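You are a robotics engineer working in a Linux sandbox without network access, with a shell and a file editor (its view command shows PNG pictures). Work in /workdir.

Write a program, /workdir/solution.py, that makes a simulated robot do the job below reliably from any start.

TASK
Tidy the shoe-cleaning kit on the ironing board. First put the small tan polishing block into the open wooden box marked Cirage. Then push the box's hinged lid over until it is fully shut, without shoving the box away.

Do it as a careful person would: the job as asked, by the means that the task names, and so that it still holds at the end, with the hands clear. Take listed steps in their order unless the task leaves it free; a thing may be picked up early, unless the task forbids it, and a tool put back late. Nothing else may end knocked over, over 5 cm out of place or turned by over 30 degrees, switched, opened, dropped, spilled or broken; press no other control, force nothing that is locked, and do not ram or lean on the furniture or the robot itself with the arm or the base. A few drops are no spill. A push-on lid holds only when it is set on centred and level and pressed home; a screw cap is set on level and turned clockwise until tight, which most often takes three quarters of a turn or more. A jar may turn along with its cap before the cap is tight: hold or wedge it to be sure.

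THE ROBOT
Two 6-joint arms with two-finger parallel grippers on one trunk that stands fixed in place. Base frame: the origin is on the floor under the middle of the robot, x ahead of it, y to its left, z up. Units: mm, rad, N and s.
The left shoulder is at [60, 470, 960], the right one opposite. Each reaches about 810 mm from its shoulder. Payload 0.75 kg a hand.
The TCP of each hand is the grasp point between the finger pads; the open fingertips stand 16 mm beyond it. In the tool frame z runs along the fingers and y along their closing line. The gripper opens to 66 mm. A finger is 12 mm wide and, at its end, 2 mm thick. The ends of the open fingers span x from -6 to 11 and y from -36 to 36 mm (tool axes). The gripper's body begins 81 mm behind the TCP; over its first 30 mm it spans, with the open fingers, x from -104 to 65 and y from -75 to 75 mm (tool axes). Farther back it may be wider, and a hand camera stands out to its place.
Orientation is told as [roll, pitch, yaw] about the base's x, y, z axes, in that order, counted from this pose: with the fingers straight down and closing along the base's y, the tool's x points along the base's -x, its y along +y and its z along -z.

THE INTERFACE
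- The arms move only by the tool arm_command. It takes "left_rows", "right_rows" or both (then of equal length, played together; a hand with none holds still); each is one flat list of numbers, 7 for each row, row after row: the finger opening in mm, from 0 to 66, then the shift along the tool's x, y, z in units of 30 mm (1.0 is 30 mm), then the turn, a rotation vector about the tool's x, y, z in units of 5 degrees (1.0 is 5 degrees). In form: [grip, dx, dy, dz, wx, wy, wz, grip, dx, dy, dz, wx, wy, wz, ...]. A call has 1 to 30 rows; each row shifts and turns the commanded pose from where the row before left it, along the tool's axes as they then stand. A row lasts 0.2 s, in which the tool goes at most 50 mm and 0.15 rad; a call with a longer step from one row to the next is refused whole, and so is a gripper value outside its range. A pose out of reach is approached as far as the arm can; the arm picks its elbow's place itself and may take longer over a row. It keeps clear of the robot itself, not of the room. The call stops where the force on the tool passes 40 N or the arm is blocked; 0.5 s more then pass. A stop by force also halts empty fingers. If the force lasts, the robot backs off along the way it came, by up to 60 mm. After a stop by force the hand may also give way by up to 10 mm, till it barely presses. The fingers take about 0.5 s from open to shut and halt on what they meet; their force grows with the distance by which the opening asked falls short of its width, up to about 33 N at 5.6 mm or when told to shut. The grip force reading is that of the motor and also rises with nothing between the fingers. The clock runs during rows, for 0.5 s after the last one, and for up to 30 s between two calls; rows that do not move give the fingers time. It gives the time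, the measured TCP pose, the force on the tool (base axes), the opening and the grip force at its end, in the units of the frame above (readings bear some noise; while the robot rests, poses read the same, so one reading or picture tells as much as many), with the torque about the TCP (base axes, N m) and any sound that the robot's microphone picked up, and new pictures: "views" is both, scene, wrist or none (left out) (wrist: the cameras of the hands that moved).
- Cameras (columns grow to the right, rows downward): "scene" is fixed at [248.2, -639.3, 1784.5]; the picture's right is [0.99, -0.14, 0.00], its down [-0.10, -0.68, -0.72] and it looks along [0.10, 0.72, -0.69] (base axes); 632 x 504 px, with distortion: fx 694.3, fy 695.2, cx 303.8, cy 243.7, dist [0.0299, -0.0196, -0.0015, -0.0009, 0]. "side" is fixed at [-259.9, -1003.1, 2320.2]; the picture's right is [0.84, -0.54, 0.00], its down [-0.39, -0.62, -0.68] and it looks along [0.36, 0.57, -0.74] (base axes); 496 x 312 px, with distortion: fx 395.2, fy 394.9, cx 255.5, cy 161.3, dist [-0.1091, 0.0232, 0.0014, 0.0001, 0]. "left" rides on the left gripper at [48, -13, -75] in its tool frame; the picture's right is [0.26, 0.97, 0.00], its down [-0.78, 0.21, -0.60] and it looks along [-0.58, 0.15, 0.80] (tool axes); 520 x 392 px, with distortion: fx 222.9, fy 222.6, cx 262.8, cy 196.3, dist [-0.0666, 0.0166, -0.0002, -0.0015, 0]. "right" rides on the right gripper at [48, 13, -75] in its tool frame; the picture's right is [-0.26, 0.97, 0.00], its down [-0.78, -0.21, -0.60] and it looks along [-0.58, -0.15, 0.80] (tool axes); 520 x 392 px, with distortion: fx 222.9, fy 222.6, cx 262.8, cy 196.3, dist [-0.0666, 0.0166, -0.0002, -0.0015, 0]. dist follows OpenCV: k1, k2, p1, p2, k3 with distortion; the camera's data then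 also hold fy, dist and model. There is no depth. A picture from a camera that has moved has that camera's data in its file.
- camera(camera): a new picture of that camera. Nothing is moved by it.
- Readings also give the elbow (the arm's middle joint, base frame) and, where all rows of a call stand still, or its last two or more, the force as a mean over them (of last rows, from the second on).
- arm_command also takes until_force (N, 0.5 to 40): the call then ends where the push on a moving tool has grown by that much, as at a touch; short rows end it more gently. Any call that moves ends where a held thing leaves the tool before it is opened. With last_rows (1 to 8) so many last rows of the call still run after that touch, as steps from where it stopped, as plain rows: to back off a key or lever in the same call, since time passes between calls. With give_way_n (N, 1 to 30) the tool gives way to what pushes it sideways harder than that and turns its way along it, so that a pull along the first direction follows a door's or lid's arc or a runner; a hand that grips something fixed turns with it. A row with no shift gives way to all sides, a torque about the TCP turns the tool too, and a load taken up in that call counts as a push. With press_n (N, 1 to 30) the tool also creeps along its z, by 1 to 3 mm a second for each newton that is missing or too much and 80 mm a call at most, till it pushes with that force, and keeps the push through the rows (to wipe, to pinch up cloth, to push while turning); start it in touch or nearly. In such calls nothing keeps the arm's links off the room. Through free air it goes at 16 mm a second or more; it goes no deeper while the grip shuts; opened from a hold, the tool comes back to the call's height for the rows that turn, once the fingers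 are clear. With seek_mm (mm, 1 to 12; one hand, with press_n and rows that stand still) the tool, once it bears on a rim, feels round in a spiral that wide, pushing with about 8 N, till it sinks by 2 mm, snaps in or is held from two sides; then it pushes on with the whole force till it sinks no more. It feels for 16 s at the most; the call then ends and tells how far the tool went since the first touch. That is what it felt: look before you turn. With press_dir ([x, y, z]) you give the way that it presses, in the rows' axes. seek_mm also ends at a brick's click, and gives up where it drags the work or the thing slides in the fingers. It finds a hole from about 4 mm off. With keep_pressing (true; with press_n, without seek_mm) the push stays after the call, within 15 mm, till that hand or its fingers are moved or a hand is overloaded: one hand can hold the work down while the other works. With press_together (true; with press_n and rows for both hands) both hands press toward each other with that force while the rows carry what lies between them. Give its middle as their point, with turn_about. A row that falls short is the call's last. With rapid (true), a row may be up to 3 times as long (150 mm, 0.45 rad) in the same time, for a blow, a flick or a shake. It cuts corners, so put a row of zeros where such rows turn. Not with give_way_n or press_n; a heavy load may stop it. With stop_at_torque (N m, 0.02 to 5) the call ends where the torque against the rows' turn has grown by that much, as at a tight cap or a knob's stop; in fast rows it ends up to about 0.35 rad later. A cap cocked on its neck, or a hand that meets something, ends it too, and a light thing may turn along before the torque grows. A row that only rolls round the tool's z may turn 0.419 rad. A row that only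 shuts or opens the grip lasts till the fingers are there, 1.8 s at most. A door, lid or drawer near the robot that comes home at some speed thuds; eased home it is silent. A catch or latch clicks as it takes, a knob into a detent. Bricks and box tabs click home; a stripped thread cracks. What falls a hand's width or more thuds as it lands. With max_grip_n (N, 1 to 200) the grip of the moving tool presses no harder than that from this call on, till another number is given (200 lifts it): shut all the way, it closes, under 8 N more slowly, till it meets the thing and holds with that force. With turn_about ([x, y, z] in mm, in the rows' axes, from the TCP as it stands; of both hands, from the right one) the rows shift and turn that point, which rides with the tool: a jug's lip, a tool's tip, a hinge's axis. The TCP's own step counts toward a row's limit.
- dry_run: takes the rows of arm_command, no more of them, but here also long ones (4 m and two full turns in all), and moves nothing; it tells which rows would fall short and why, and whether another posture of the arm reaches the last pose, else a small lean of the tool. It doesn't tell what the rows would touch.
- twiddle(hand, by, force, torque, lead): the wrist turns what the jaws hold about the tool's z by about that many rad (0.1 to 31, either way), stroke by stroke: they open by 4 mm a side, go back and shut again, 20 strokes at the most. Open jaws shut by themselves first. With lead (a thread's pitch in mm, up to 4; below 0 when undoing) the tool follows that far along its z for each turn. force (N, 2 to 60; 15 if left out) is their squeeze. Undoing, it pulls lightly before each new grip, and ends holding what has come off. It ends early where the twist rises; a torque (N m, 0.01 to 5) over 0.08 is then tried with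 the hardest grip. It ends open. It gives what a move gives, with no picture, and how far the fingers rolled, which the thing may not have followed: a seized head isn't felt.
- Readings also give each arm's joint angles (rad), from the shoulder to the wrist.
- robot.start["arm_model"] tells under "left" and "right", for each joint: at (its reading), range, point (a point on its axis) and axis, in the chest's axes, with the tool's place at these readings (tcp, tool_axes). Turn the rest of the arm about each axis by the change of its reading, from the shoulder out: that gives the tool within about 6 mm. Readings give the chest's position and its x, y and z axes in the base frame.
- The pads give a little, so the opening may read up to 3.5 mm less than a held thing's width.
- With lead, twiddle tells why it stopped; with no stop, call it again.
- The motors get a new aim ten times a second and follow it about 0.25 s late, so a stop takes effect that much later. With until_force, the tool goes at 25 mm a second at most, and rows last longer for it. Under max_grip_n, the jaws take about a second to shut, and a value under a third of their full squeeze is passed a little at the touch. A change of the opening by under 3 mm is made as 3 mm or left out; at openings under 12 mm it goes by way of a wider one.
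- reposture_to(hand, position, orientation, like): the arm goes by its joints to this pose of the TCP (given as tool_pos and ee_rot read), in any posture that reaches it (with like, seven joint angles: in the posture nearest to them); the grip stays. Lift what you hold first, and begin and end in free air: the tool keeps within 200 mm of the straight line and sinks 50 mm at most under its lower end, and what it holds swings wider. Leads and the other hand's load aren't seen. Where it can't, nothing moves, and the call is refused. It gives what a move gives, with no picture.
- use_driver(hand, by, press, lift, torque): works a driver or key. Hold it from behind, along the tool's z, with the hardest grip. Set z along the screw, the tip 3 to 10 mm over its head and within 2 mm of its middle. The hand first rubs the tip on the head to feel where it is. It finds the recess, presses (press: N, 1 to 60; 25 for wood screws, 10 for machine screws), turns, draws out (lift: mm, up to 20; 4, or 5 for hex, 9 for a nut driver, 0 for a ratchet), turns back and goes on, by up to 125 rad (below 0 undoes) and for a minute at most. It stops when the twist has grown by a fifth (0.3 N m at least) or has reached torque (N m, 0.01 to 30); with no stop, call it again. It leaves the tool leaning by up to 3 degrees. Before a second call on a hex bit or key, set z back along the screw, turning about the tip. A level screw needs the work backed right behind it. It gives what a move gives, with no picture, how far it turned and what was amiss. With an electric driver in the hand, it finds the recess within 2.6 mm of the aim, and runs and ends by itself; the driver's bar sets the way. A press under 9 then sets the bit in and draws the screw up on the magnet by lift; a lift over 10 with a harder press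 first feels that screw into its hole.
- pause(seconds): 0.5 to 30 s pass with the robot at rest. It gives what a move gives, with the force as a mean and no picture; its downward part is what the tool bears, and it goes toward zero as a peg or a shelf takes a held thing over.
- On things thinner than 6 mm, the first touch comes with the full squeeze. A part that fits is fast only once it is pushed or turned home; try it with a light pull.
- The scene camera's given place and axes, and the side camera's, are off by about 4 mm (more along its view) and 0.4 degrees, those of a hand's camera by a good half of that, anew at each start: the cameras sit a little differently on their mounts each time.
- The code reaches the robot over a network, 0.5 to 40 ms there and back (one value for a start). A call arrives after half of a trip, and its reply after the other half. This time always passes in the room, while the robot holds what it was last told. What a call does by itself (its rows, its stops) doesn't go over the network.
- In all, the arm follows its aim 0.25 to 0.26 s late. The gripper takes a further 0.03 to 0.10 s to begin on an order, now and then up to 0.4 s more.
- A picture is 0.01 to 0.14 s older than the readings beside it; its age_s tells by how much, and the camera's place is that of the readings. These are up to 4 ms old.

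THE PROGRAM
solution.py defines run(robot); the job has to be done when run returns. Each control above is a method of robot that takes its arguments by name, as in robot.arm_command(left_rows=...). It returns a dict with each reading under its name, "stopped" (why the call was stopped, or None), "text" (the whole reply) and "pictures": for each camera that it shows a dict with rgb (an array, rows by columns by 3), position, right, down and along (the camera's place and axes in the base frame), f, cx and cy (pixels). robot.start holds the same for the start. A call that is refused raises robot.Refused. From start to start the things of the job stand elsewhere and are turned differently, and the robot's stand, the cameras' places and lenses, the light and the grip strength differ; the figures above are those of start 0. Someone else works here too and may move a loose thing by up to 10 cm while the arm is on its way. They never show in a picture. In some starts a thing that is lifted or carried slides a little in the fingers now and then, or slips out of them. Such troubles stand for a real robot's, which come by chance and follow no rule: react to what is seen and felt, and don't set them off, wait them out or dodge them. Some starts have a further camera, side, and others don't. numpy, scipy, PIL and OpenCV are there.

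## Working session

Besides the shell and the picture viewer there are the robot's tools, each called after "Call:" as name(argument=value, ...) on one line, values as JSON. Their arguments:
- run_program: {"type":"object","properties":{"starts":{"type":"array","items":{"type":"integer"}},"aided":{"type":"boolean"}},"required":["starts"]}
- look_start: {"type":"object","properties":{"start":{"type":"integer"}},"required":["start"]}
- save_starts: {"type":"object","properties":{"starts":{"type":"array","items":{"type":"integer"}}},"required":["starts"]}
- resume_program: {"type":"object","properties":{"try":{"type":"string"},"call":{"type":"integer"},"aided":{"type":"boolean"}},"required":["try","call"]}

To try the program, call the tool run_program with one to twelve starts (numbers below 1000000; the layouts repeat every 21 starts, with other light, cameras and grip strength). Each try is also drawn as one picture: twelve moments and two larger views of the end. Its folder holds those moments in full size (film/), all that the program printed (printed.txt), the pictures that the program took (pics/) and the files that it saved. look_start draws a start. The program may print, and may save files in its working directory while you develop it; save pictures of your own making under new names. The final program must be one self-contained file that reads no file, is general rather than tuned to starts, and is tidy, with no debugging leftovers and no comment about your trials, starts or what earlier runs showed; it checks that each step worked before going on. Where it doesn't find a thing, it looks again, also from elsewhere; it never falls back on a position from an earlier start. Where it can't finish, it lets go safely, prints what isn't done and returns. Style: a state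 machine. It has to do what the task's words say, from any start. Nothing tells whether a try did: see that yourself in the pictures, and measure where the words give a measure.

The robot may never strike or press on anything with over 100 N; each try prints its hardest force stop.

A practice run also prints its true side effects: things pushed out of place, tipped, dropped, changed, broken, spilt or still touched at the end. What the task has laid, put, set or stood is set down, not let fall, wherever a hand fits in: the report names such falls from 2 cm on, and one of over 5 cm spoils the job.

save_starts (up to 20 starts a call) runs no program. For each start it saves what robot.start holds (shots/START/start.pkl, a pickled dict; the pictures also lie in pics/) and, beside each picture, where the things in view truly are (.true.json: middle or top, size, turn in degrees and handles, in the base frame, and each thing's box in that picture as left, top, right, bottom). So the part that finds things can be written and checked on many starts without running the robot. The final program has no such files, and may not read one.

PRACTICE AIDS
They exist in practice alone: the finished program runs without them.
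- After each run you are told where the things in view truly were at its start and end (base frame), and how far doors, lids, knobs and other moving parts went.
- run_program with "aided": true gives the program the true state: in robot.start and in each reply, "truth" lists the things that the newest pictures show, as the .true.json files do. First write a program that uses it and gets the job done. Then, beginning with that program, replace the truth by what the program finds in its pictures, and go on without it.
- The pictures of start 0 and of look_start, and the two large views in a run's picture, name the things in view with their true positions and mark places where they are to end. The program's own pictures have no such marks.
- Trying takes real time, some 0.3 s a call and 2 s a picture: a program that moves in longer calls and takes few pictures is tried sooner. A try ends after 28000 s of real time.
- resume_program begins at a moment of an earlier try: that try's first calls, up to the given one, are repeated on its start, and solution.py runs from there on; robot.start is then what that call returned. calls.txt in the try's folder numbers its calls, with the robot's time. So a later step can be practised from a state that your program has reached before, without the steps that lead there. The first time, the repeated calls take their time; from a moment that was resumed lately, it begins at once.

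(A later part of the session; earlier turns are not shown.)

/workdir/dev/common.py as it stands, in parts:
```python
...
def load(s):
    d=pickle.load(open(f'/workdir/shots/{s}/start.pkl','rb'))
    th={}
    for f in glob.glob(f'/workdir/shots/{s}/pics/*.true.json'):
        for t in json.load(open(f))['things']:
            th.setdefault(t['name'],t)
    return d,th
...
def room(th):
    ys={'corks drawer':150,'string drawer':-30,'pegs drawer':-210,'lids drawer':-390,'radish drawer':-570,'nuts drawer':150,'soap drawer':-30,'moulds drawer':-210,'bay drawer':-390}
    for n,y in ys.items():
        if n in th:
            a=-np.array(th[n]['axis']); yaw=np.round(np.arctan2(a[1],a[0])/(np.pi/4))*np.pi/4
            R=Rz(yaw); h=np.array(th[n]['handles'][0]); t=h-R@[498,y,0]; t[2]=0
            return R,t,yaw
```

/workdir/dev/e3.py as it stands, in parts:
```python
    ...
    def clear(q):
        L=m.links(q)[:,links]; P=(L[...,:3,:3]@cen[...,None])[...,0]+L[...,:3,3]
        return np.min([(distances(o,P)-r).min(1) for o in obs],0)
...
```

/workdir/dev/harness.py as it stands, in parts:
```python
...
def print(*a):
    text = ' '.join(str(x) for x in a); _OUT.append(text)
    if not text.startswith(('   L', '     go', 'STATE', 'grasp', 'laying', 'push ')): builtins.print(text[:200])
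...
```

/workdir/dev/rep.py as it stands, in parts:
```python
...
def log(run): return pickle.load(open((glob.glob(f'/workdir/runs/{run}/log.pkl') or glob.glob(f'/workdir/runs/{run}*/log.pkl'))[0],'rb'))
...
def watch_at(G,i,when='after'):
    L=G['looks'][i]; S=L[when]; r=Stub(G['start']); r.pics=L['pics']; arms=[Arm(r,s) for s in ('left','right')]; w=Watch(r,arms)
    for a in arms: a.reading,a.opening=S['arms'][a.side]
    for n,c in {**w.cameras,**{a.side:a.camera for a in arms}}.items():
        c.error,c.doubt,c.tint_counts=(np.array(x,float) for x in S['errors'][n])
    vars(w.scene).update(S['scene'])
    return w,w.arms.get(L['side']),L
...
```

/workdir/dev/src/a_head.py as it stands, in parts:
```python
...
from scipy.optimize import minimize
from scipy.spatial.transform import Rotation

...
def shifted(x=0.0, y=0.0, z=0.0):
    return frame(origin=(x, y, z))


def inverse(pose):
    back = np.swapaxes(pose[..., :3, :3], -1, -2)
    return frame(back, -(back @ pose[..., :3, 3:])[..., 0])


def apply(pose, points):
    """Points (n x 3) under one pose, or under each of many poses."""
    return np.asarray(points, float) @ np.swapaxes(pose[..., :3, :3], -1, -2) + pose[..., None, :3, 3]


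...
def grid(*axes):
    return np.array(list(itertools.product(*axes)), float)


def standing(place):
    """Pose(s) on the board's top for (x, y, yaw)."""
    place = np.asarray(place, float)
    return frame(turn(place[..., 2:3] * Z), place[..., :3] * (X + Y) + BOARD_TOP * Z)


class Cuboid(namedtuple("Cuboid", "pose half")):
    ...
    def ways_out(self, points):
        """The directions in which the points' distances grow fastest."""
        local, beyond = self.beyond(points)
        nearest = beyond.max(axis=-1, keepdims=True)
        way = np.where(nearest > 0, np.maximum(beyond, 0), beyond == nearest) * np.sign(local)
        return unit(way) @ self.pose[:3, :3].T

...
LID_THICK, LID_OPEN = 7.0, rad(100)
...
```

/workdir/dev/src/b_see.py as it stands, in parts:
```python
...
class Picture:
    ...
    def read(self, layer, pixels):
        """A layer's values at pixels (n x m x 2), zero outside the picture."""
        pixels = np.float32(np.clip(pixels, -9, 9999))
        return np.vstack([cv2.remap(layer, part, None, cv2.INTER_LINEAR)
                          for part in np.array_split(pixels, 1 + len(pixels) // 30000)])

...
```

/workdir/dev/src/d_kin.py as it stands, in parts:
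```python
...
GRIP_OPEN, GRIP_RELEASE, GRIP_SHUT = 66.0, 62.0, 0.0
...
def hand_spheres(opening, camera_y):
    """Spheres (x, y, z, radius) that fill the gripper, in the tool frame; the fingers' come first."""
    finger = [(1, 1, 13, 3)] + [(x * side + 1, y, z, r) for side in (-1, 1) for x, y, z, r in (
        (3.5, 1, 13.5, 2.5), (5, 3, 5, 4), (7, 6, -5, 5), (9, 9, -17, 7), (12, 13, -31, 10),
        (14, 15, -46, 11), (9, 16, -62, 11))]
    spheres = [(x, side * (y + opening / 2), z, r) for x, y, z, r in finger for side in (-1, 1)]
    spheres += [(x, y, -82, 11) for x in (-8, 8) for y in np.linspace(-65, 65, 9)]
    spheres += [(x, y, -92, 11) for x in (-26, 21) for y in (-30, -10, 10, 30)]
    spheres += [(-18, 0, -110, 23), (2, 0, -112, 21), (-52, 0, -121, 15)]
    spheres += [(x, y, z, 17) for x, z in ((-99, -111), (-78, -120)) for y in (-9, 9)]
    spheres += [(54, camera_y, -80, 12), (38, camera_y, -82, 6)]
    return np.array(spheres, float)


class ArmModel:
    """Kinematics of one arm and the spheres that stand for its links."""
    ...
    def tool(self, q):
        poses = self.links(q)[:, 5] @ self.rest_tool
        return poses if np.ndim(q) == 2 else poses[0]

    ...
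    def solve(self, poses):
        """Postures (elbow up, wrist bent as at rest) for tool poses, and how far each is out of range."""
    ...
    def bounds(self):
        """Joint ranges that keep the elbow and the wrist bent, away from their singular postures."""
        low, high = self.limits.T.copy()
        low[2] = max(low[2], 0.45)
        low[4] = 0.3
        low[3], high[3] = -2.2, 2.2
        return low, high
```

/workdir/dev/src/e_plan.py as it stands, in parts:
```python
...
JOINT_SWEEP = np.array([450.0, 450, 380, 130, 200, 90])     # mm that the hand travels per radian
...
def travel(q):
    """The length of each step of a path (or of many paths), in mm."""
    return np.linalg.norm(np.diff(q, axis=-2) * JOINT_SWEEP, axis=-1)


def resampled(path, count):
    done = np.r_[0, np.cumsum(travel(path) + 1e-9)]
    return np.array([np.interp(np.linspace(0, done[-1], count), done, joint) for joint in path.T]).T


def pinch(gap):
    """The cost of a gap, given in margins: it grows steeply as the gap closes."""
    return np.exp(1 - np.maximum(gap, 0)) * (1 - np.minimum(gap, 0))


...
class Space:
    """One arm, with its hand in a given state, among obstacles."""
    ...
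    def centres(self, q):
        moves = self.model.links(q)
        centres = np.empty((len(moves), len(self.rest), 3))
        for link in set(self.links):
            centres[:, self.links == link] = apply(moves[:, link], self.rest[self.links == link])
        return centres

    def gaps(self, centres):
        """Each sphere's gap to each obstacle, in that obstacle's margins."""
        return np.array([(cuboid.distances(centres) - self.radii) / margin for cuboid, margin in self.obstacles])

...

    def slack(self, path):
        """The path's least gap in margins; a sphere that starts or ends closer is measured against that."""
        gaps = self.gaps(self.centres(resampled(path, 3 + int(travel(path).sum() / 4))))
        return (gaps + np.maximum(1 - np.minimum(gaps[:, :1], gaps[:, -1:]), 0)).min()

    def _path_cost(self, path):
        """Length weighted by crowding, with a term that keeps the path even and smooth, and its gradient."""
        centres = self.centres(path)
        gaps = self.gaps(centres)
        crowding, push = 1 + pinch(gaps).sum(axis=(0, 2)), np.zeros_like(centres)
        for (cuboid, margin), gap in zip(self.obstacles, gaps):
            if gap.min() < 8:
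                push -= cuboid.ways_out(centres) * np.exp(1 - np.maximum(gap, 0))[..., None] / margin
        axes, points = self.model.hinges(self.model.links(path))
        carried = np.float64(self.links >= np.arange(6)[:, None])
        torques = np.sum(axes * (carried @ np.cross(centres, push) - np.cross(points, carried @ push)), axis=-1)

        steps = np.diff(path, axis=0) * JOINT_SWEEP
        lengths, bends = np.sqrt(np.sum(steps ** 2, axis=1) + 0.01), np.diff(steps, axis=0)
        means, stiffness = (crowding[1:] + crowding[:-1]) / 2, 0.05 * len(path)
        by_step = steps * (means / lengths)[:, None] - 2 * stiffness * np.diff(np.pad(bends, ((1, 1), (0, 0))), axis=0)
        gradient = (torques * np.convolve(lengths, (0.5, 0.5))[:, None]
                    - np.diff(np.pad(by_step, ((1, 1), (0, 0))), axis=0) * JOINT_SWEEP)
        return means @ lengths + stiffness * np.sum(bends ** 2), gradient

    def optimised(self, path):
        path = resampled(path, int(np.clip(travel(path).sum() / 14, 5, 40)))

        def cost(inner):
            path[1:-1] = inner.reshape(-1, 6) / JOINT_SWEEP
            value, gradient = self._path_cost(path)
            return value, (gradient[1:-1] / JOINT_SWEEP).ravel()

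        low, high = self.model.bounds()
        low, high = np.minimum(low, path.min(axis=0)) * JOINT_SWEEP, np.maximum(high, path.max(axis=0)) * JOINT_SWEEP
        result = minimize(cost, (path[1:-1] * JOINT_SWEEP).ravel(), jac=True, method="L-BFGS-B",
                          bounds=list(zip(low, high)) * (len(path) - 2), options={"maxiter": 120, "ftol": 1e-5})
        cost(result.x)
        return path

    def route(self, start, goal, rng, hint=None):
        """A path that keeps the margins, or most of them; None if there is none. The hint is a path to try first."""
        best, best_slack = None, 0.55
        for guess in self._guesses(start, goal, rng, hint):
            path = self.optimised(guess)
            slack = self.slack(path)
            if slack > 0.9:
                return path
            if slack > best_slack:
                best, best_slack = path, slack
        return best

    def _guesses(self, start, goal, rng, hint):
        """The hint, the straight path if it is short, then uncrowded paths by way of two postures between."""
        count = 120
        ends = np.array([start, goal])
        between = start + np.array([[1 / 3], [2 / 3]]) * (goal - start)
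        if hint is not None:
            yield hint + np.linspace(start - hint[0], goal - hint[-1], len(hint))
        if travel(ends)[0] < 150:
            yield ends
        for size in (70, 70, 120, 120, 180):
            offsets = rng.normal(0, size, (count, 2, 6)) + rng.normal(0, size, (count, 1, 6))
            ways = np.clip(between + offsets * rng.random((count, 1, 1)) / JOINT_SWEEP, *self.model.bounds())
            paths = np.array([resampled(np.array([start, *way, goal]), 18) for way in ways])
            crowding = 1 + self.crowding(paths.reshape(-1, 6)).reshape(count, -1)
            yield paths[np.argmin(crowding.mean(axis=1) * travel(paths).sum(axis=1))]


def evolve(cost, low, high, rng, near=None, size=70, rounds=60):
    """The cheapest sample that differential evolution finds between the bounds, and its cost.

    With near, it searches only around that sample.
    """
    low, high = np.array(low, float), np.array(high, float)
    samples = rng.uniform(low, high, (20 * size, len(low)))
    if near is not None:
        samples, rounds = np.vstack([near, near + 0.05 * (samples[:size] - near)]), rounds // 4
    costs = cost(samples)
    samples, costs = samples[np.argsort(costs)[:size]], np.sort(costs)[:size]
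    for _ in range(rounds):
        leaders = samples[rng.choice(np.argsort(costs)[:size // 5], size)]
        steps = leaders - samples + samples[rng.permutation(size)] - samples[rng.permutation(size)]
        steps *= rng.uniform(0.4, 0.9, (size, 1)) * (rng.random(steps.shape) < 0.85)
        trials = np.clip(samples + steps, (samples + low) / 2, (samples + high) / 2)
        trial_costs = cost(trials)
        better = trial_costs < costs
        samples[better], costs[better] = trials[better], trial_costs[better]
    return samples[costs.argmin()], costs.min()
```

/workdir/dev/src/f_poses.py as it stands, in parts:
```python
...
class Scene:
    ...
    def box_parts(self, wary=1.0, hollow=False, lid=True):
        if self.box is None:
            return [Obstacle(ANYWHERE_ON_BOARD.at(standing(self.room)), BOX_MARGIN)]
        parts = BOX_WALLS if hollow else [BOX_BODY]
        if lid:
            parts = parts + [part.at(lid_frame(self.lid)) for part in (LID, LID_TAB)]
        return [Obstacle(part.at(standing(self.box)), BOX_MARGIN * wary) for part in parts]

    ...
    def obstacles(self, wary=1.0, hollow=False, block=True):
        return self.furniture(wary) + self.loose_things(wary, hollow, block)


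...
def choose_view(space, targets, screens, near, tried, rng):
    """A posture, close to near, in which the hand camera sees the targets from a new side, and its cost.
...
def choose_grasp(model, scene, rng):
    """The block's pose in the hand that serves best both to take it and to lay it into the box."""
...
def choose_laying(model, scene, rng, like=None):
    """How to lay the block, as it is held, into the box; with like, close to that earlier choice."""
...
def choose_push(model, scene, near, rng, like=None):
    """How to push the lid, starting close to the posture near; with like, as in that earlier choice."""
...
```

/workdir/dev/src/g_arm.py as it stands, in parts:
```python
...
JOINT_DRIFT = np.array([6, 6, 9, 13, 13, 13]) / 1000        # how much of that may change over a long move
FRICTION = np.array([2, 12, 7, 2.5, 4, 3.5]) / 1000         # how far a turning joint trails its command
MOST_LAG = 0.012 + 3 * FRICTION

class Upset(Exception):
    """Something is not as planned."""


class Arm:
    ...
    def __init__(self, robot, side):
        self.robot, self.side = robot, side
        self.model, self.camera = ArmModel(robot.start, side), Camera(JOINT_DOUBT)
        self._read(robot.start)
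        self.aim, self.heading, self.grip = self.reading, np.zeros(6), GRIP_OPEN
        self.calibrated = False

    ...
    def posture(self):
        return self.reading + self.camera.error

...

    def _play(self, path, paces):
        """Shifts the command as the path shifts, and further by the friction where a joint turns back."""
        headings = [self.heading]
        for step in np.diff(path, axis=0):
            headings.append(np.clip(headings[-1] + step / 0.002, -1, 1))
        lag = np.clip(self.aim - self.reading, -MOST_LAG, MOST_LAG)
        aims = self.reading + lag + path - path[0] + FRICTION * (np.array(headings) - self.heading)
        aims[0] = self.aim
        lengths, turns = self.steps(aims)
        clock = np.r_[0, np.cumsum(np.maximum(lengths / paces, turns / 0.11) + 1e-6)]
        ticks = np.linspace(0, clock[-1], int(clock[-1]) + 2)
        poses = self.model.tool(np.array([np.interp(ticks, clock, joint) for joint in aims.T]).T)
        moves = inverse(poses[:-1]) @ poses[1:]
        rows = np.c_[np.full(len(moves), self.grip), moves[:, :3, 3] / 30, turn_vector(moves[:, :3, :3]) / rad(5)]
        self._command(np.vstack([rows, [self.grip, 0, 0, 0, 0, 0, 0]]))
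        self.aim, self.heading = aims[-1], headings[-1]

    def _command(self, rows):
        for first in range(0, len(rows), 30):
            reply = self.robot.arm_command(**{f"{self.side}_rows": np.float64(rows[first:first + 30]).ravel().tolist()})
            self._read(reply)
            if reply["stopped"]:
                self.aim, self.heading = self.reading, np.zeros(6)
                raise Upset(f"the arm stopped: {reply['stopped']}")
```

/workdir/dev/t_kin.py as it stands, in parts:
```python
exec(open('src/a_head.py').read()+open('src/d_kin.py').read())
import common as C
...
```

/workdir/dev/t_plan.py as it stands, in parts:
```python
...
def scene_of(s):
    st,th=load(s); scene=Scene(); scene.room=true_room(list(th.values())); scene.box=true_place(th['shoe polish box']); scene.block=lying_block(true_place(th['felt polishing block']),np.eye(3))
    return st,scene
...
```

View /workdir/dev/o.png

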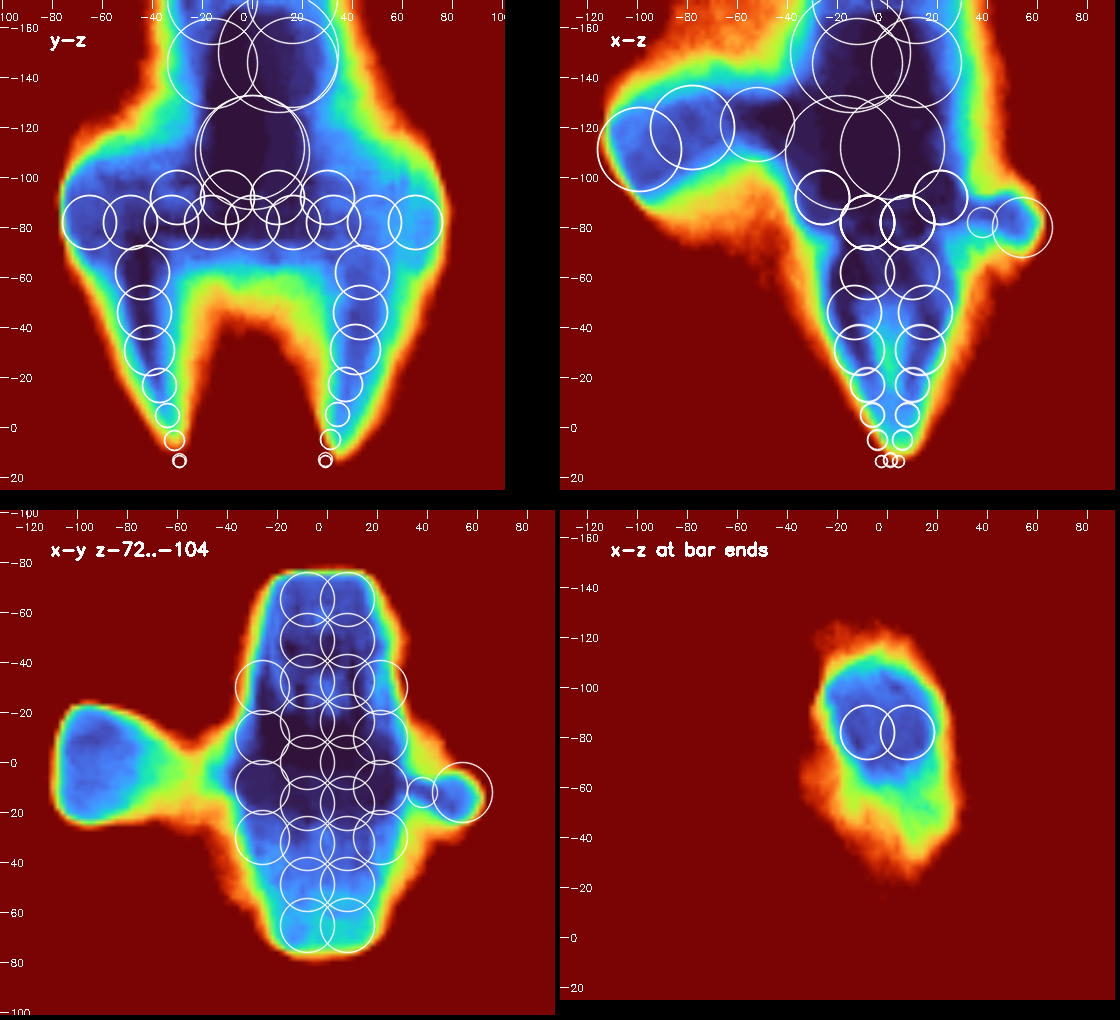

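```bash
cd /workdir/dev; python - <<'EOF'
import re
p='src/d_kin.py'; s=open(p).read()
s=s.replace("""    spheres += [(x, y, -82, 11) for x in (-8, 8) for y in np.linspace(-65, 65, 9)]
""","""    spheres += [(x, y, -83, 12) for x in (-11, 9) for y in np.linspace(-54, 54, 7)]
    spheres += [(x, y, z, 7) for x in (-15, -2, 11) for y in (-70, 70) for z in (-78, -92)]
    spheres += [(-2, y, -98, 13) for y in (-50, 50)]
""")
open(p,'w').write(s)
EOF
cat > t_route.py <<'EOF'
from rep import *
np.set_printoptions(precision=2,suppress=True,linewidth=200)
G=log('007_start10'); w,arm,L=watch_at(G,17); sc=w.scene; rng=np.random.default_rng(0); m=arm.model
print('room',sc.room,'box in room',apply(inverse(standing(sc.room)),[standing(sc.box)[:3,3]])[0],np.degrees(sc.box[2]-sc.room[2]),'shoulder in room',apply(inverse(standing(sc.room)),[m.shoulder]))
names=['cab','knob','cupb','wall','switch','board','rest','table','box','lid','tab']
for k in range(3):
    P=choose_push(m,sc,arm.posture(),rng); sp=Space(m,sc.obstacles(2),66)
    print(P.cost,P.sample,'q',P.path[0],'from',arm.posture()); B=inverse(standing(sc.box))@m.tool(P.path[0]); print(B[:3])
    g=sp.gaps(sp.centres(P.path[:1]))[:,0].min(1); print({n:round(x*o.margin) for n,x,o in zip(names,g,sp.obstacles)})
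    for guess in sp._guesses(arm.posture(),P.path[0],rng,None):
        t=time.time(); path=sp.optimised(guess); print('  slack %.2f'%sp.slack(path),int(travel(path).sum()),'%.1fs'%(time.time()-t))
EOF
OMP_NUM_THREADS=1 python t_route.py
```

```text
room [353.5  209.3    0.78] box in room [ 120.31 -142.34    0.  ] 246.21848451786948 shoulder in room [[-23.38 391.93  80.9 ]]
33.854176398098645 [-72.98  75.58  -0.75  -0.81  -1.03  -0.23   0.28] q [ 0.18  0.19  1.89  1.97  0.51 -2.24] from [ 0.81  0.62  0.91 -0.82  1.56 -1.87]
[[ -0.26  -0.49   0.83 -66.7 ]
 [ -0.05   0.87   0.49  72.55]
 [ -0.96   0.08  -0.25 169.66]]
{'cab': 49, 'knob': 111, 'cupb': 165, 'wall': 18, 'switch': 132, 'board': 125, 'rest': 139, 'table': 160, 'box': 51, 'lid': 11, 'tab': 67}
  slack -0.86 805 0.5s
  slack -0.88 881 0.5s
  slack -0.88 892 0.5s
  slack -0.87 962 0.5s
  slack -0.90 791 0.4s
33.74385940575241 [-72.58  83.79  -0.81  -0.83  -1.05  -0.17   0.39] q [ 0.18  0.19  1.88  1.98  0.53 -2.31] from [ 0.81  0.62  0.91 -0.82  1.56 -1.87]
[[ -0.27  -0.47   0.84 -67.  ]
 [  0.     0.87   0.49  74.22]
 [ -0.96   0.13  -0.23 175.69]]
{'cab': 45, 'knob': 107, 'cupb': 165, 'wall': 16, 'switch': 131, 'board': 129, 'rest': 144, 'table': 160, 'box': 54, 'lid': 11, 'tab': 63}
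  slack -0.82 822 0.5s
  slack -0.81 794 0.5s
  slack -0.80 915 0.5s
  slack -0.80 893 0.4s
  slack -0.82 815 0.4s
34.128081694875306 [-70.71  89.52  -0.6   -0.88  -1.08  -0.15   0.44] q [ 0.17  0.19  1.87  2.04  0.58 -2.12] from [ 0.81  0.62  0.91 -0.82  1.56 -1.87]
[[ -0.11  -0.5    0.86 -64.49]
 [ -0.17   0.86   0.48  74.37]
 [ -0.98  -0.09  -0.18 188.55]]
{'cab': 37, 'knob': 99, 'cupb': 165, 'wall': 15, 'switch': 130, 'board': 139, 'rest': 153, 'table': 160, 'box': 54, 'lid': 12, 'tab': 46}
  slack -0.96 813 0.5s
  slack -0.96 950 0.5s
  slack -0.97 929 0.5s
  slack -0.97 980 0.6s
  slack -0.93 816 0.4s
```

View /workdir/runs/007_start10/film/11_88s.png

```text
The path /workdir/runs/007_start10/film/11_88s.png does not exist. Please provide a valid path.
```

View /workdir/runs/007_start10/film.png

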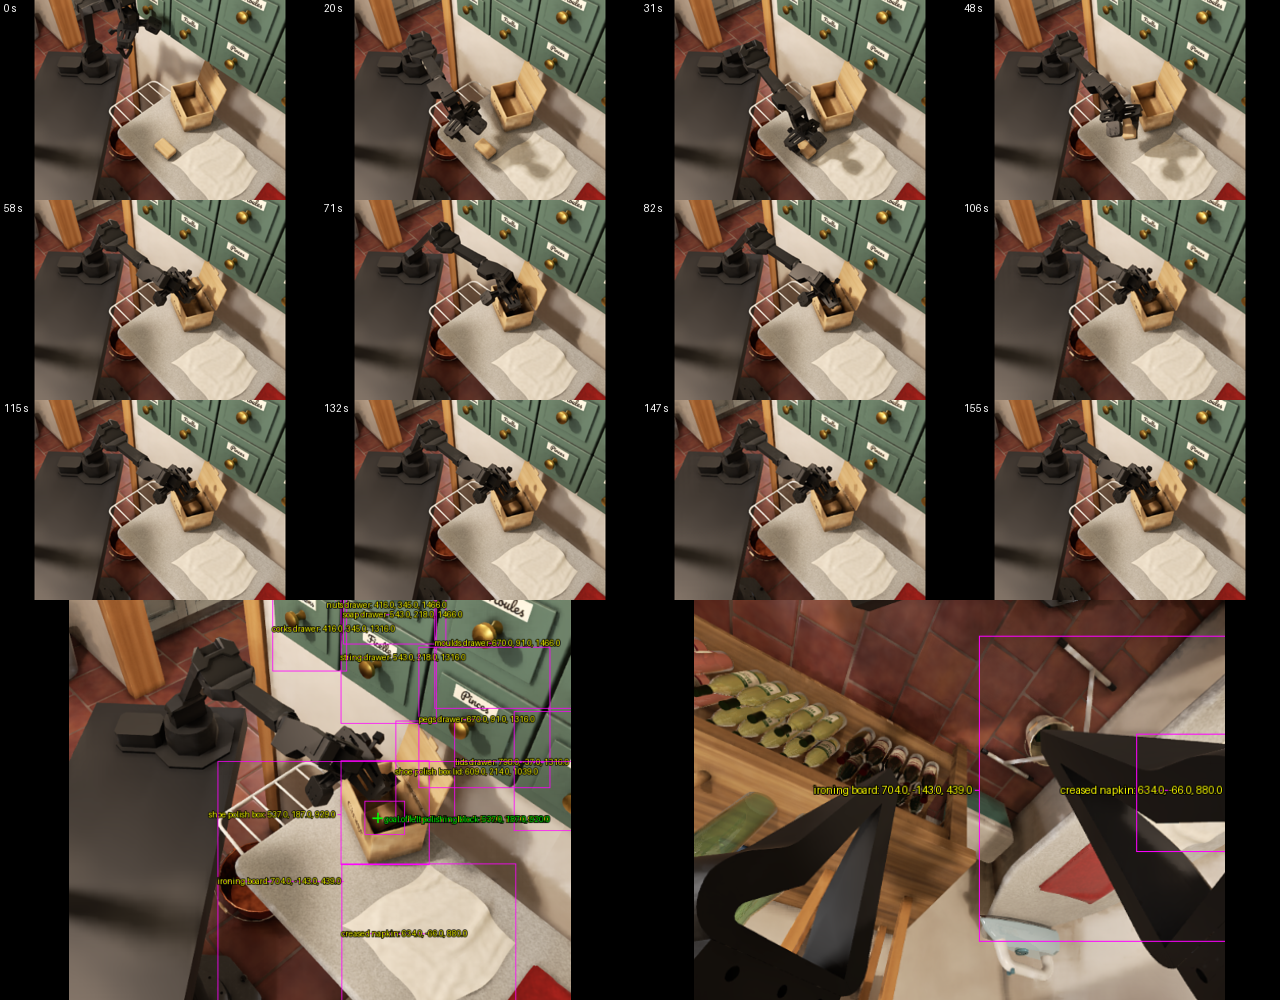

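```bash
cd /workdir/dev; cp -r src src_v2; python - <<'EOF'
p='src/e_plan.py'; s=open(p).read()
a=s.index("    def slack(self, path):"); b=s.index("    def _path_cost")
s=s[:a]+'''    def _allowance(self, ends):
        """For each obstacle and sphere, how much of the margin the path's ends themselves already use up."""
        return np.maximum(1 - self.gaps(self.centres(ends)).min(axis=1, keepdims=True), 0)

    def _slacks(self, q, allowance):
        """Each posture's least gap, in margins."""
        return np.concatenate([(self.gaps(self.centres(part)) + allowance).min(axis=(0, 2))
                               for part in np.array_split(q, 1 + len(q) // 300)])

    def slack(self, path, allowance):
        return self._slacks(resampled(path, 3 + int(travel(path).sum() / 5)), allowance).min()

'''+s[b:]
a=s.index("    def route(self"); b=s.index("def evolve(")
s=s[:a]+'''    def route(self, start, goal, rng, hint=None):
        """A path that keeps the margins, or most of them; None if there is none. The hint is a path to try first."""
        ends = np.array([start, goal])
        allowance, best, best_slack = self._allowance(ends), None, 0.55
        for guess in self._guesses(ends, allowance, rng, hint):
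            for path in (self.optimised(guess), guess):
                slack = self.slack(path, allowance)
                if slack > 0.9:
                    return path
                if slack > best_slack:
                    best, best_slack = path, slack
        return best

    def _guesses(self, ends, allowance, rng, hint):
        if hint is not None:
            yield hint + np.linspace(ends[0] - hint[0], ends[1] - hint[-1], len(hint))
        if travel(ends)[0] < 150:
            yield ends
        for count, spread, least_slack in ((600, 120, 0.95), (2000, 160, 0.95), (4000, 220, 0.65)):
            between = np.interp(rng.random((count, 1)), (0.2, 0.8), (0, 1)) * (ends[1] - ends[0]) + ends[0]
            offsets = rng.normal(0, spread, (count, 6)) * rng.uniform(0.2, 1, (count, 1)) ** 2 / JOINT_SWEEP
            q = np.clip(between + offsets, *self.model.bounds())
            path = self._thread(np.vstack([ends, q[self._slacks(q, allowance) > least_slack]]), allowance, least_slack)
            if path is not None:
                yield path

    def _thread(self, q, allowance, least_slack):
        """An uncrowded, clear path from q[0] to q[1] by way of the other postures, or None."""
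        points, crowding, checked = q * JOINT_SWEEP, 1 + self.crowding(q), set()
        lengths, neighbours = cKDTree(points).query(points, k=np.arange(2, min(len(q), 20) + 1))
        weights = lengths * (crowding[:, None] + crowding[neighbours]) + 1e-6
        for _ in range(150):
            graph = csr_matrix((weights.ravel(), neighbours.ravel(), np.arange(len(q) + 1) * weights.shape[1]))
            costs, before = dijkstra(graph, directed=False, indices=1, return_predecessors=True)
            if np.isinf(costs[0]):
                return None
            stops = [0]
            while stops[-1] != 1:
                stops.append(before[stops[-1]])
            steps = set(zip(stops, stops[1:])) - checked
            blocked = [step for step in steps if self.slack(q[list(step)], allowance) < least_slack]
            if not blocked:
                return q[stops]
            checked |= steps
            for one, other in blocked:
                weights[one, neighbours[one] == other] = weights[other, neighbours[other] == one] = np.inf
        return None


'''+s[b:]
open(p,'w').write(s)
p='src/a_head.py'; s=open(p).read()
s=s.replace("from scipy.spatial.transform import Rotation","from scipy.sparse import csr_matrix\nfrom scipy.sparse.csgraph import dijkstra\nfrom scipy.spatial import cKDTree\nfrom scipy.spatial.transform import Rotation")
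open(p,'w').write(s)

p='src/g_arm.py'; s=open(p).read()
a=s.index("FRICTION = "); b=s.index("class Upset")
s=s[:a]+'''
# A joint sags under its load and trails its command by its friction: rad, and rad per mm that the arm reaches out.
SAG, SAG_BY_REACH = np.array([0, 9.5, 0, 0, 0, 0]) / 1e3, np.array([0, -56, 0, 0, 0, 0]) / 1e6
FRICTION, FRICTION_BY_REACH = np.array([0.3, 6.5, 6.5, 2.8, 3.5, 3]) / 1e3, np.array([4.5, 26, 0, 0, 0, 0]) / 1e6


'''+s[b:]
s=s.replace("self.aim, self.heading, self.grip = self.reading, np.zeros(6), GRIP_OPEN","self.aim, self.sag, self.grip = self.reading, SAG, GRIP_OPEN")
a=s.index("    def _play("); b=s.index("        lengths, turns = self.steps(aims)")
s=s[:a]+'''    def _play(self, path, paces):
        """Leads each joint by its sag and its friction, and learns from where it comes to rest."""
        readings = self.reading + path - path[0]
        reach = np.linalg.norm(self.model.tool(readings)[:, :2, 3] - self.model.shoulder[:2], axis=1, keepdims=True)
        sag, friction = self.sag + SAG_BY_REACH * reach, FRICTION + FRICTION_BY_REACH * reach
        headings = [np.clip((self.aim - self.reading - sag[0]) / friction[0], -1, 1)]
        for step in np.diff(path, axis=0):
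            headings.append(np.clip(headings[-1] + step / 0.002, -1, 1))
        aims = np.vstack([self.aim, (readings + sag + friction * headings)[1:]])
'''+s[b:]
s=s.replace("        self.aim, self.heading = aims[-1], headings[-1]\n","""        self.aim = aims[-1]
        self.sag = np.clip(self.sag + np.clip(0.6 * (readings[-1] - self.reading), -0.008, 0.008), SAG - 0.03, SAG + 0.03)
""")
s=s.replace("self.aim, self.heading = self.reading, np.zeros(6)\n                raise","self.aim, self.sag = self.reading, SAG\n                raise")
open(p,'w').write(s)
EOF
cat > t_route.py <<'EOF'
from rep import *
np.set_printoptions(precision=2,suppress=True,linewidth=200)
G=log('007_start10'); w,arm,L=watch_at(G,17); sc=w.scene; rng=np.random.default_rng(0); m=arm.model
P=choose_push(m,sc,arm.posture(),rng); sp=Space(m,sc.obstacles(2),66); ends=np.array([arm.posture(),P.path[0]]); al=sp._allowance(ends)
for k in range(3):
    t=time.time()
    for guess in sp._guesses(ends,al,rng,None):
        t1=time.time(); path=sp.optimised(guess); print('  guess',len(guess),int(travel(guess).sum()),'%.2f'%sp.slack(guess,al),'%.1fs'%(t1-t),'slack %.2f'%sp.slack(path,al),int(travel(path).sum()),'%.1fs'%(time.time()-t1)); t=time.time()
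EOF
OMP_NUM_THREADS=1 python t_route.py
```

```text
  guess 12 1459 1.07 0.4s slack -0.72 961 0.5s
  guess 12 1487 1.02 0.4s slack -0.91 991 0.5s
  guess 12 1207 0.80 0.3s slack -0.55 937 0.5s
  guess 11 1491 1.07 0.4s slack -0.94 886 0.5s
```

```bash
cd /workdir/dev; python - <<'EOF'
p='src/e_plan.py'; s=open(p).read()
s=s.replace('''    return np.exp(1 - np.maximum(gap, 0)) * (1 - np.minimum(gap, 0))
''','''    return np.exp(1 - np.maximum(gap, 0)) * (1 - np.minimum(gap, 0))
''')
s=s.replace('''        crowding, push = 1 + pinch(gaps).sum(axis=(0, 2)), np.zeros_like(centres)
        for (cuboid, margin), gap in zip(self.obstacles, gaps):
            if gap.min() < 8:
                push -= cuboid.ways_out(centres) * np.exp(1 - np.maximum(gap, 0))[..., None] / margin
''','''        intrusions = np.maximum(1.1 - gaps - allowance, 0)
        crowding, push = 1 + (pinch(gaps) + 40 * intrusions ** 2).sum(axis=(0, 2)), np.zeros_like(centres)
        for (cuboid, margin), gap, intrusion in zip(self.obstacles, gaps, intrusions):
            if gap.min() < 8:
                push -= cuboid.ways_out(centres) * (np.exp(1 - np.maximum(gap, 0)) + 80 * intrusion)[..., None] / margin
''')
s=s.replace("def _path_cost(self, path):","def _path_cost(self, path, allowance):").replace("self._path_cost(path)","self._path_cost(path, allowance)")
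a=s.index("    def optimised("); b=s.index("    def _guesses")
s=s[:a]+'''    def _bent(self, path, allowance, most):
        """The cheapest path that stays within so many mm of this one."""
        path = resampled(path, int(np.clip(travel(path).sum() / 14, 5, 50)))

        def cost(inner):
            path[1:-1] = inner.reshape(-1, 6) / JOINT_SWEEP
            value, gradient = self._path_cost(path, allowance)
            return value, (gradient[1:-1] / JOINT_SWEEP).ravel()

        low, high = (np.clip(bound, path - most / JOINT_SWEEP, path + most / JOINT_SWEEP) for bound in self.model.bounds())
        start, low, high = ((q[1:-1] * JOINT_SWEEP).ravel() for q in (path, np.minimum(low, path), np.maximum(high, path)))
        cost(minimize(cost, start, jac=True, method="L-BFGS-B", bounds=list(zip(low, high)),
                      options={"maxiter": 50, "ftol": 1e-4}).x)
        return path

    def route(self, start, goal, rng, hint=None):
        """A path that keeps the margins, or most of them; None if there is none. The hint is a path to try first."""
        ends = np.array([start, goal])
        allowance, best, best_slack = self._allowance(ends), None, 0.55
        for path in self._guesses(ends, allowance, rng, hint):
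            slack = self.slack(path, allowance)
            for most in (10, 25, 25, 25):
                bent = self._bent(path, allowance, most)
                bent_slack = self.slack(bent, allowance)
                if bent_slack < min(slack, 0.9):
                    break
                path, slack = bent, bent_slack
            if slack > 0.9:
                return path
            if slack > best_slack:
                best, best_slack = path, slack
        return best

'''+s[b:]
open(p,'w').write(s)
EOF
cat > t_mkroutes.py <<'EOF'
from t_plan import *
out=[]
for s in eval(sys.argv[1]):
    st,scene=scene_of(s); res=[]
    for side in ('left','right'):
        m=ArmModel(st,side); m.side=side
        if np.linalg.norm(scene.box[:2]-m.shoulder[:2])<780: res.append((m,choose_grasp(m,scene,rng)))
    m,g=min(res,key=lambda r:r[1].cost)
    qg=m.solve((scene.block@inverse(g.held)@shifted(z=-48))[None])[0][0]; qa=m.solve((shifted(z=30)@scene.block@inverse(g.held))[None])[0][0]
    tg=np.vstack([apply(scene.block,grid((-35,35),(-20,20),[17])),apply(standing(scene.box),grid((-90,90),(-60,60),[101]))])
    qv,cv=choose_view(Space(m,scene.obstacles(wary=6),66),tg,box_parts(scene.box,scene.lid),qg,[],rng)
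    blk=scene.block; scene.held=g.held; scene.block=None
    L=choose_laying(m,scene,rng); P=choose_push(m,scene,L.high,rng)
    print(s,m.side,[round(r[1].cost) for r in res],'view %.0f lay %.0f push %.0f'%(cv,L.cost,P.cost),L.sample[:6],flush=True)
    out+=[(s,m.side,'view',m.rest,qv,6,None,blk),(s,m.side,'pre',qv,qg,3,None,blk),(s,m.side,'carry',qa,L.high,2,g.held,None),(s,m.side,'push',L.high,P.path[0],2,None,None),(s,m.side,'home',P.path[-1],m.rest,2,None,None)]
pickle.dump(out,open(sys.argv[2],'wb'))
EOF
export OMP_NUM_THREADS=1; (python t_mkroutes.py 'range(0,21,2)' r0.pkl > a.txt &  python t_mkroutes.py 'range(1,21,2)' r1.pkl > b.txt; wait); cat a.txt b.txt
```

```text
0 right [650, 23] view 6 lay 18 push 5 [-2.74  4.   -0.38 -0.26 -0.09  1.72]
2 right [14] view 5 lay 9 push 5 [ 1.    0.53  0.03 -0.22  0.03  1.03]
4 right [52, 14] view 4 lay 10 push 17 [11.06  0.6  -0.24  0.16 -0.09  1.19]
6 left [13] view 9 lay 9 push 4 [-7.61  1.7   0.23 -0.14  0.01  1.08]
8 right [747, 12] view 4 lay 7 push 4 [-1.13  1.08 -0.08 -0.18  0.01  1.02]
10 left [15] view 3 lay 9 push 28 [-0.98 -0.7   0.06  0.28  0.02  1.03]
12 left [12] view 4 lay 9 push 11 [-11.39  -0.27   0.05   0.09   0.09   1.15]
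14 right [23, 16] view 5 lay 12 push 7 [-18.13   0.49   0.14   0.15   0.19   1.21]
16 left [15, 634] view 10 lay 10 push 5 [-17.99  -0.58   0.15  -0.01   0.14   3.26]
18 left [18] view 4 lay 12 push 5 [-18.07  -0.24  -0.03  -0.01   0.16   1.57]
20 left [47, 70] view 5 lay 36 push 4 [13.88 -5.74  0.52  0.11  0.31  1.27]
1 left [12] view 4 lay 9 push 8 [-7.43  0.02  0.02  0.09  0.05  2.3 ]
3 right [321, 11] view 4 lay 8 push 6 [-1.4   0.34  0.12 -0.17 -0.02  1.06]
5 right [10972, 15] view 9 lay 10 push 5 [ 5.07 -0.39 -0.08 -0.19 -0.04  1.07]
7 right [30157, 13] view 5 lay 8 push 6 [-3.46  0.31  0.02 -0.15  0.03  1.07]
9 left [12] view 8 lay 8 push 4 [-1.42  1.57  0.18 -0.17 -0.03  1.01]
11 left [11] view 4 lay 7 push 11 [-0.64 -1.04  0.11  0.2   0.02  1.03]
13 right [641, 18] view 5 lay 15 push 6 [32.49  2.02 -0.24 -0.08 -0.31  2.5 ]
15 left [16] view 6 lay 12 push 5 [-18.05   2.21   0.33  -0.12   0.08   1.2 ]
17 right [280, 11] view 4 lay 8 push 10 [12.99 -0.27 -0.22 -0.07 -0.07  2.12]
19 right [296, 12] view 3 lay 8 push 8 [-2.36  1.42  0.13 -0.19 -0.02  1.05]
```

```bash
cd /workdir/dev; cat > t_routes.py <<'EOF'
from t_plan import *
R=pickle.load(open(sys.argv[1],'rb')); cur=None
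_th=Space._thread; stat=[]
def th(s,q,*a):
    r=_th(s,q,*a); stat.append('%d%s'%(len(q),'+' if r is not None else '-')); return r
Space._thread=th
for s,side,kind,a,b,wary,held,blk in R:
    if s!=cur: st,scene=scene_of(s); cur=s; m=ArmModel(st,side); print(); print(s,end=' ')
    scene.block=blk; scene.lid=0 if kind=='home' else LID_OPEN
    sp=Space(m,scene.obstacles(wary),66 if held is None else 49,held); t=time.time(); stat.clear(); r=sp.route(a,b,rng)
    print('|',kind,' '.join(stat),'NONE' if r is None else '%d/%d %.1f'%(travel(r).sum(),travel(np.array([a,b]))[0],sp.slack(r,sp._allowance(np.array([a,b])))),'%.1fs'%(time.time()-t),end=' ',flush=True)
EOF
export OMP_NUM_THREADS=1; (python t_routes.py r0.pkl > a.txt &  python t_routes.py r1.pkl > b.txt; wait); cat a.txt b.txt
```

```text
0 | view 582+ 808/692 3.2 0.9s | pre 475+ 334/308 1.3 0.6s | carry 158+ 504/322 1.3 1.0s | push 254+ 365/290 1.6 0.5s | home 528+ 747/639 4.5 0.8s 
2 | view 533+ 676/509 1.5 1.0s | pre 492+ 409/401 2.5 0.4s | carry 207+ 536/391 2.2 1.2s | push 267+ 507/374 1.6 0.8s | home 472+ 475/395 2.1 0.5s 
4 | view 584+ 1010/834 3.2 0.9s | pre 521+ 338/335 2.9 0.2s | carry 326+ 212/177 2.1 0.3s | push 204+ 503/364 1.0 0.9s | home 486+ 555/501 3.1 0.8s 
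6 | view 554+ 516/478 1.9 1.0s | pre 470+ 762/708 1.0 1.1s | carry 130- 474+ 914/267 1.0 2.2s | push 225+ 458/248 1.4 0.8s | home 521+ 349/336 2.7 0.3s 
8 | view 588+ 745/724 3.2 0.9s | pre 524+ 401/389 2.1 0.5s | carry 215+ 602/442 2.2 1.1s | push 258+ 343/240 1.6 0.5s | home 541+ 726/595 4.4 0.6s 
10 | view 476+ 350/325 1.0 0.5s | pre 504+ 263/260 2.8 0.2s | carry 294+ 266/238 2.2 0.5s | push 187- 607- 1294+ 1374/724 0.7 1.0s | home 263+ 862/722 1.0 1.1s 
12 | view 473+ 696/494 1.0 1.2s | pre 514+ 276/272 2.9 0.2s | carry 325+ 194/171 2.3 0.3s | push 242+ 942/616 1.1 1.1s | home 406+ 593/530 1.0 0.8s 
14 | view 590+ 833/636 3.2 0.8s | pre 531+ 306/306 2.9 0.2s | carry 308+ 274/237 2.1 0.7s | push 239+ 630/480 1.5 1.0s 
1 | view 481+ 427/382 1.0 0.5s | pre 517+ 300/296 2.9 0.3s | carry 312+ 184/152 2.3 0.3s | push 274+ 723/579 1.4 0.9s | home 423+ 669/555 1.0 0.9s 
3 | view 572+ 464/452 1.9 0.7s | pre 531+ 350/347 2.8 0.3s | carry 303+ 309/270 2.0 0.7s | push 265+ 503/330 1.6 0.8s | home 529+ 467/430 2.6 0.6s 
5 | view 330+ 1012/597 1.5 1.1s | pre 416+ 820/667 2.8 1.3s | carry 204- 659+ 951/623 1.9 1.7s | push 178- 670+ 1067/537 1.6 1.4s | home 498+ 508/406 2.2 0.7s 
7 | view 574+ 621/573 2.2 0.8s | pre 521+ 365/356 2.2 0.4s | carry 195+ 832/579 2.2 1.3s | push 186- 606+ 1124/629 1.6 1.3s | home 464+ 636/529 3.0 0.9s 
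9 | view 449+ 785/647 1.0 1.1s | pre 513+ 617/564 1.6 1.1s | carry 168- 613+ 614/347 1.1 1.8s | push 233+ 502/252 1.0 0.8s | home 408+ 423/368 1.0 0.6s 
11 | view 439+ 434/355 1.0 0.9s | pre 492+ 273/262 1.9 0.3s | carry 322+ 353/309 2.1 0.7s | push 249+ 463/381 1.2 0.8s | home 379+ 431/303 1.0 0.6s 
13 | view 577+ 977/845 3.2 1.1s | pre 417+ 531/464 2.1 0.9s | carry 216+ 281/239 1.9 0.6s | push 288+ 336/261 1.6 0.6s | home 544+ 770/699 4.3 0.8s 
15 | view 470+ 568/512 1.0 0.8s | pre 505+ 488/481 1.8 0.8s | carry 167- 585+ 747/458 1.1 1.6s | push 210+ 557/284 1.1 0.8s | home 372+ 512/425 1.0 0.8s 
17 | view 527+ 450/419 1.0 0.6s | pre 554+ 200/200 2.9 0.1s | carry 370+ 377/335 2.1 0.8s | push 178- 585+ 826/544 1.5 1.2s | home 290+ 512/395 1.0 0.7s 
19 | view 545+ 376/353 1.6 0.5s | pre 528+ 233/231 2.4 0.2s | carry 276+ 384/335 2.1 0.8s | push 274+ 362/250 1.4 0.6s | home 539+ 400/372 2.2 0.4s Traceback (most recent call last):
  File "/workdir/dev/t_routes.py", line 10, in <module>
    sp=Space(m,scene.obstacles(wary),66 if held is None else 49,held); t=time.time(); stat.clear(); r=sp.route(a,b,rng)
                                                                                                      ~~~~~~~~^^^^^^^^^
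  File "<string>", line 810, in route
  File "<string>", line 833, in _guesses
  File "/workdir/dev/t_routes.py", line 5, in th
    r=_th(s,q,*a); stat.append('%d%s'%(len(q),'+' if r is not None else '-')); return r
  File "<string>", line 844, in _thread
  File "scipy/sparse/csgraph/_shortest_path.pyx", line 608, in scipy.sparse.csgraph._shortest_path.dijkstra
    raise ValueError("compressed-sparse graph must be shape (N, N)")
ValueError: compressed-sparse graph must be shape (N, N)
```

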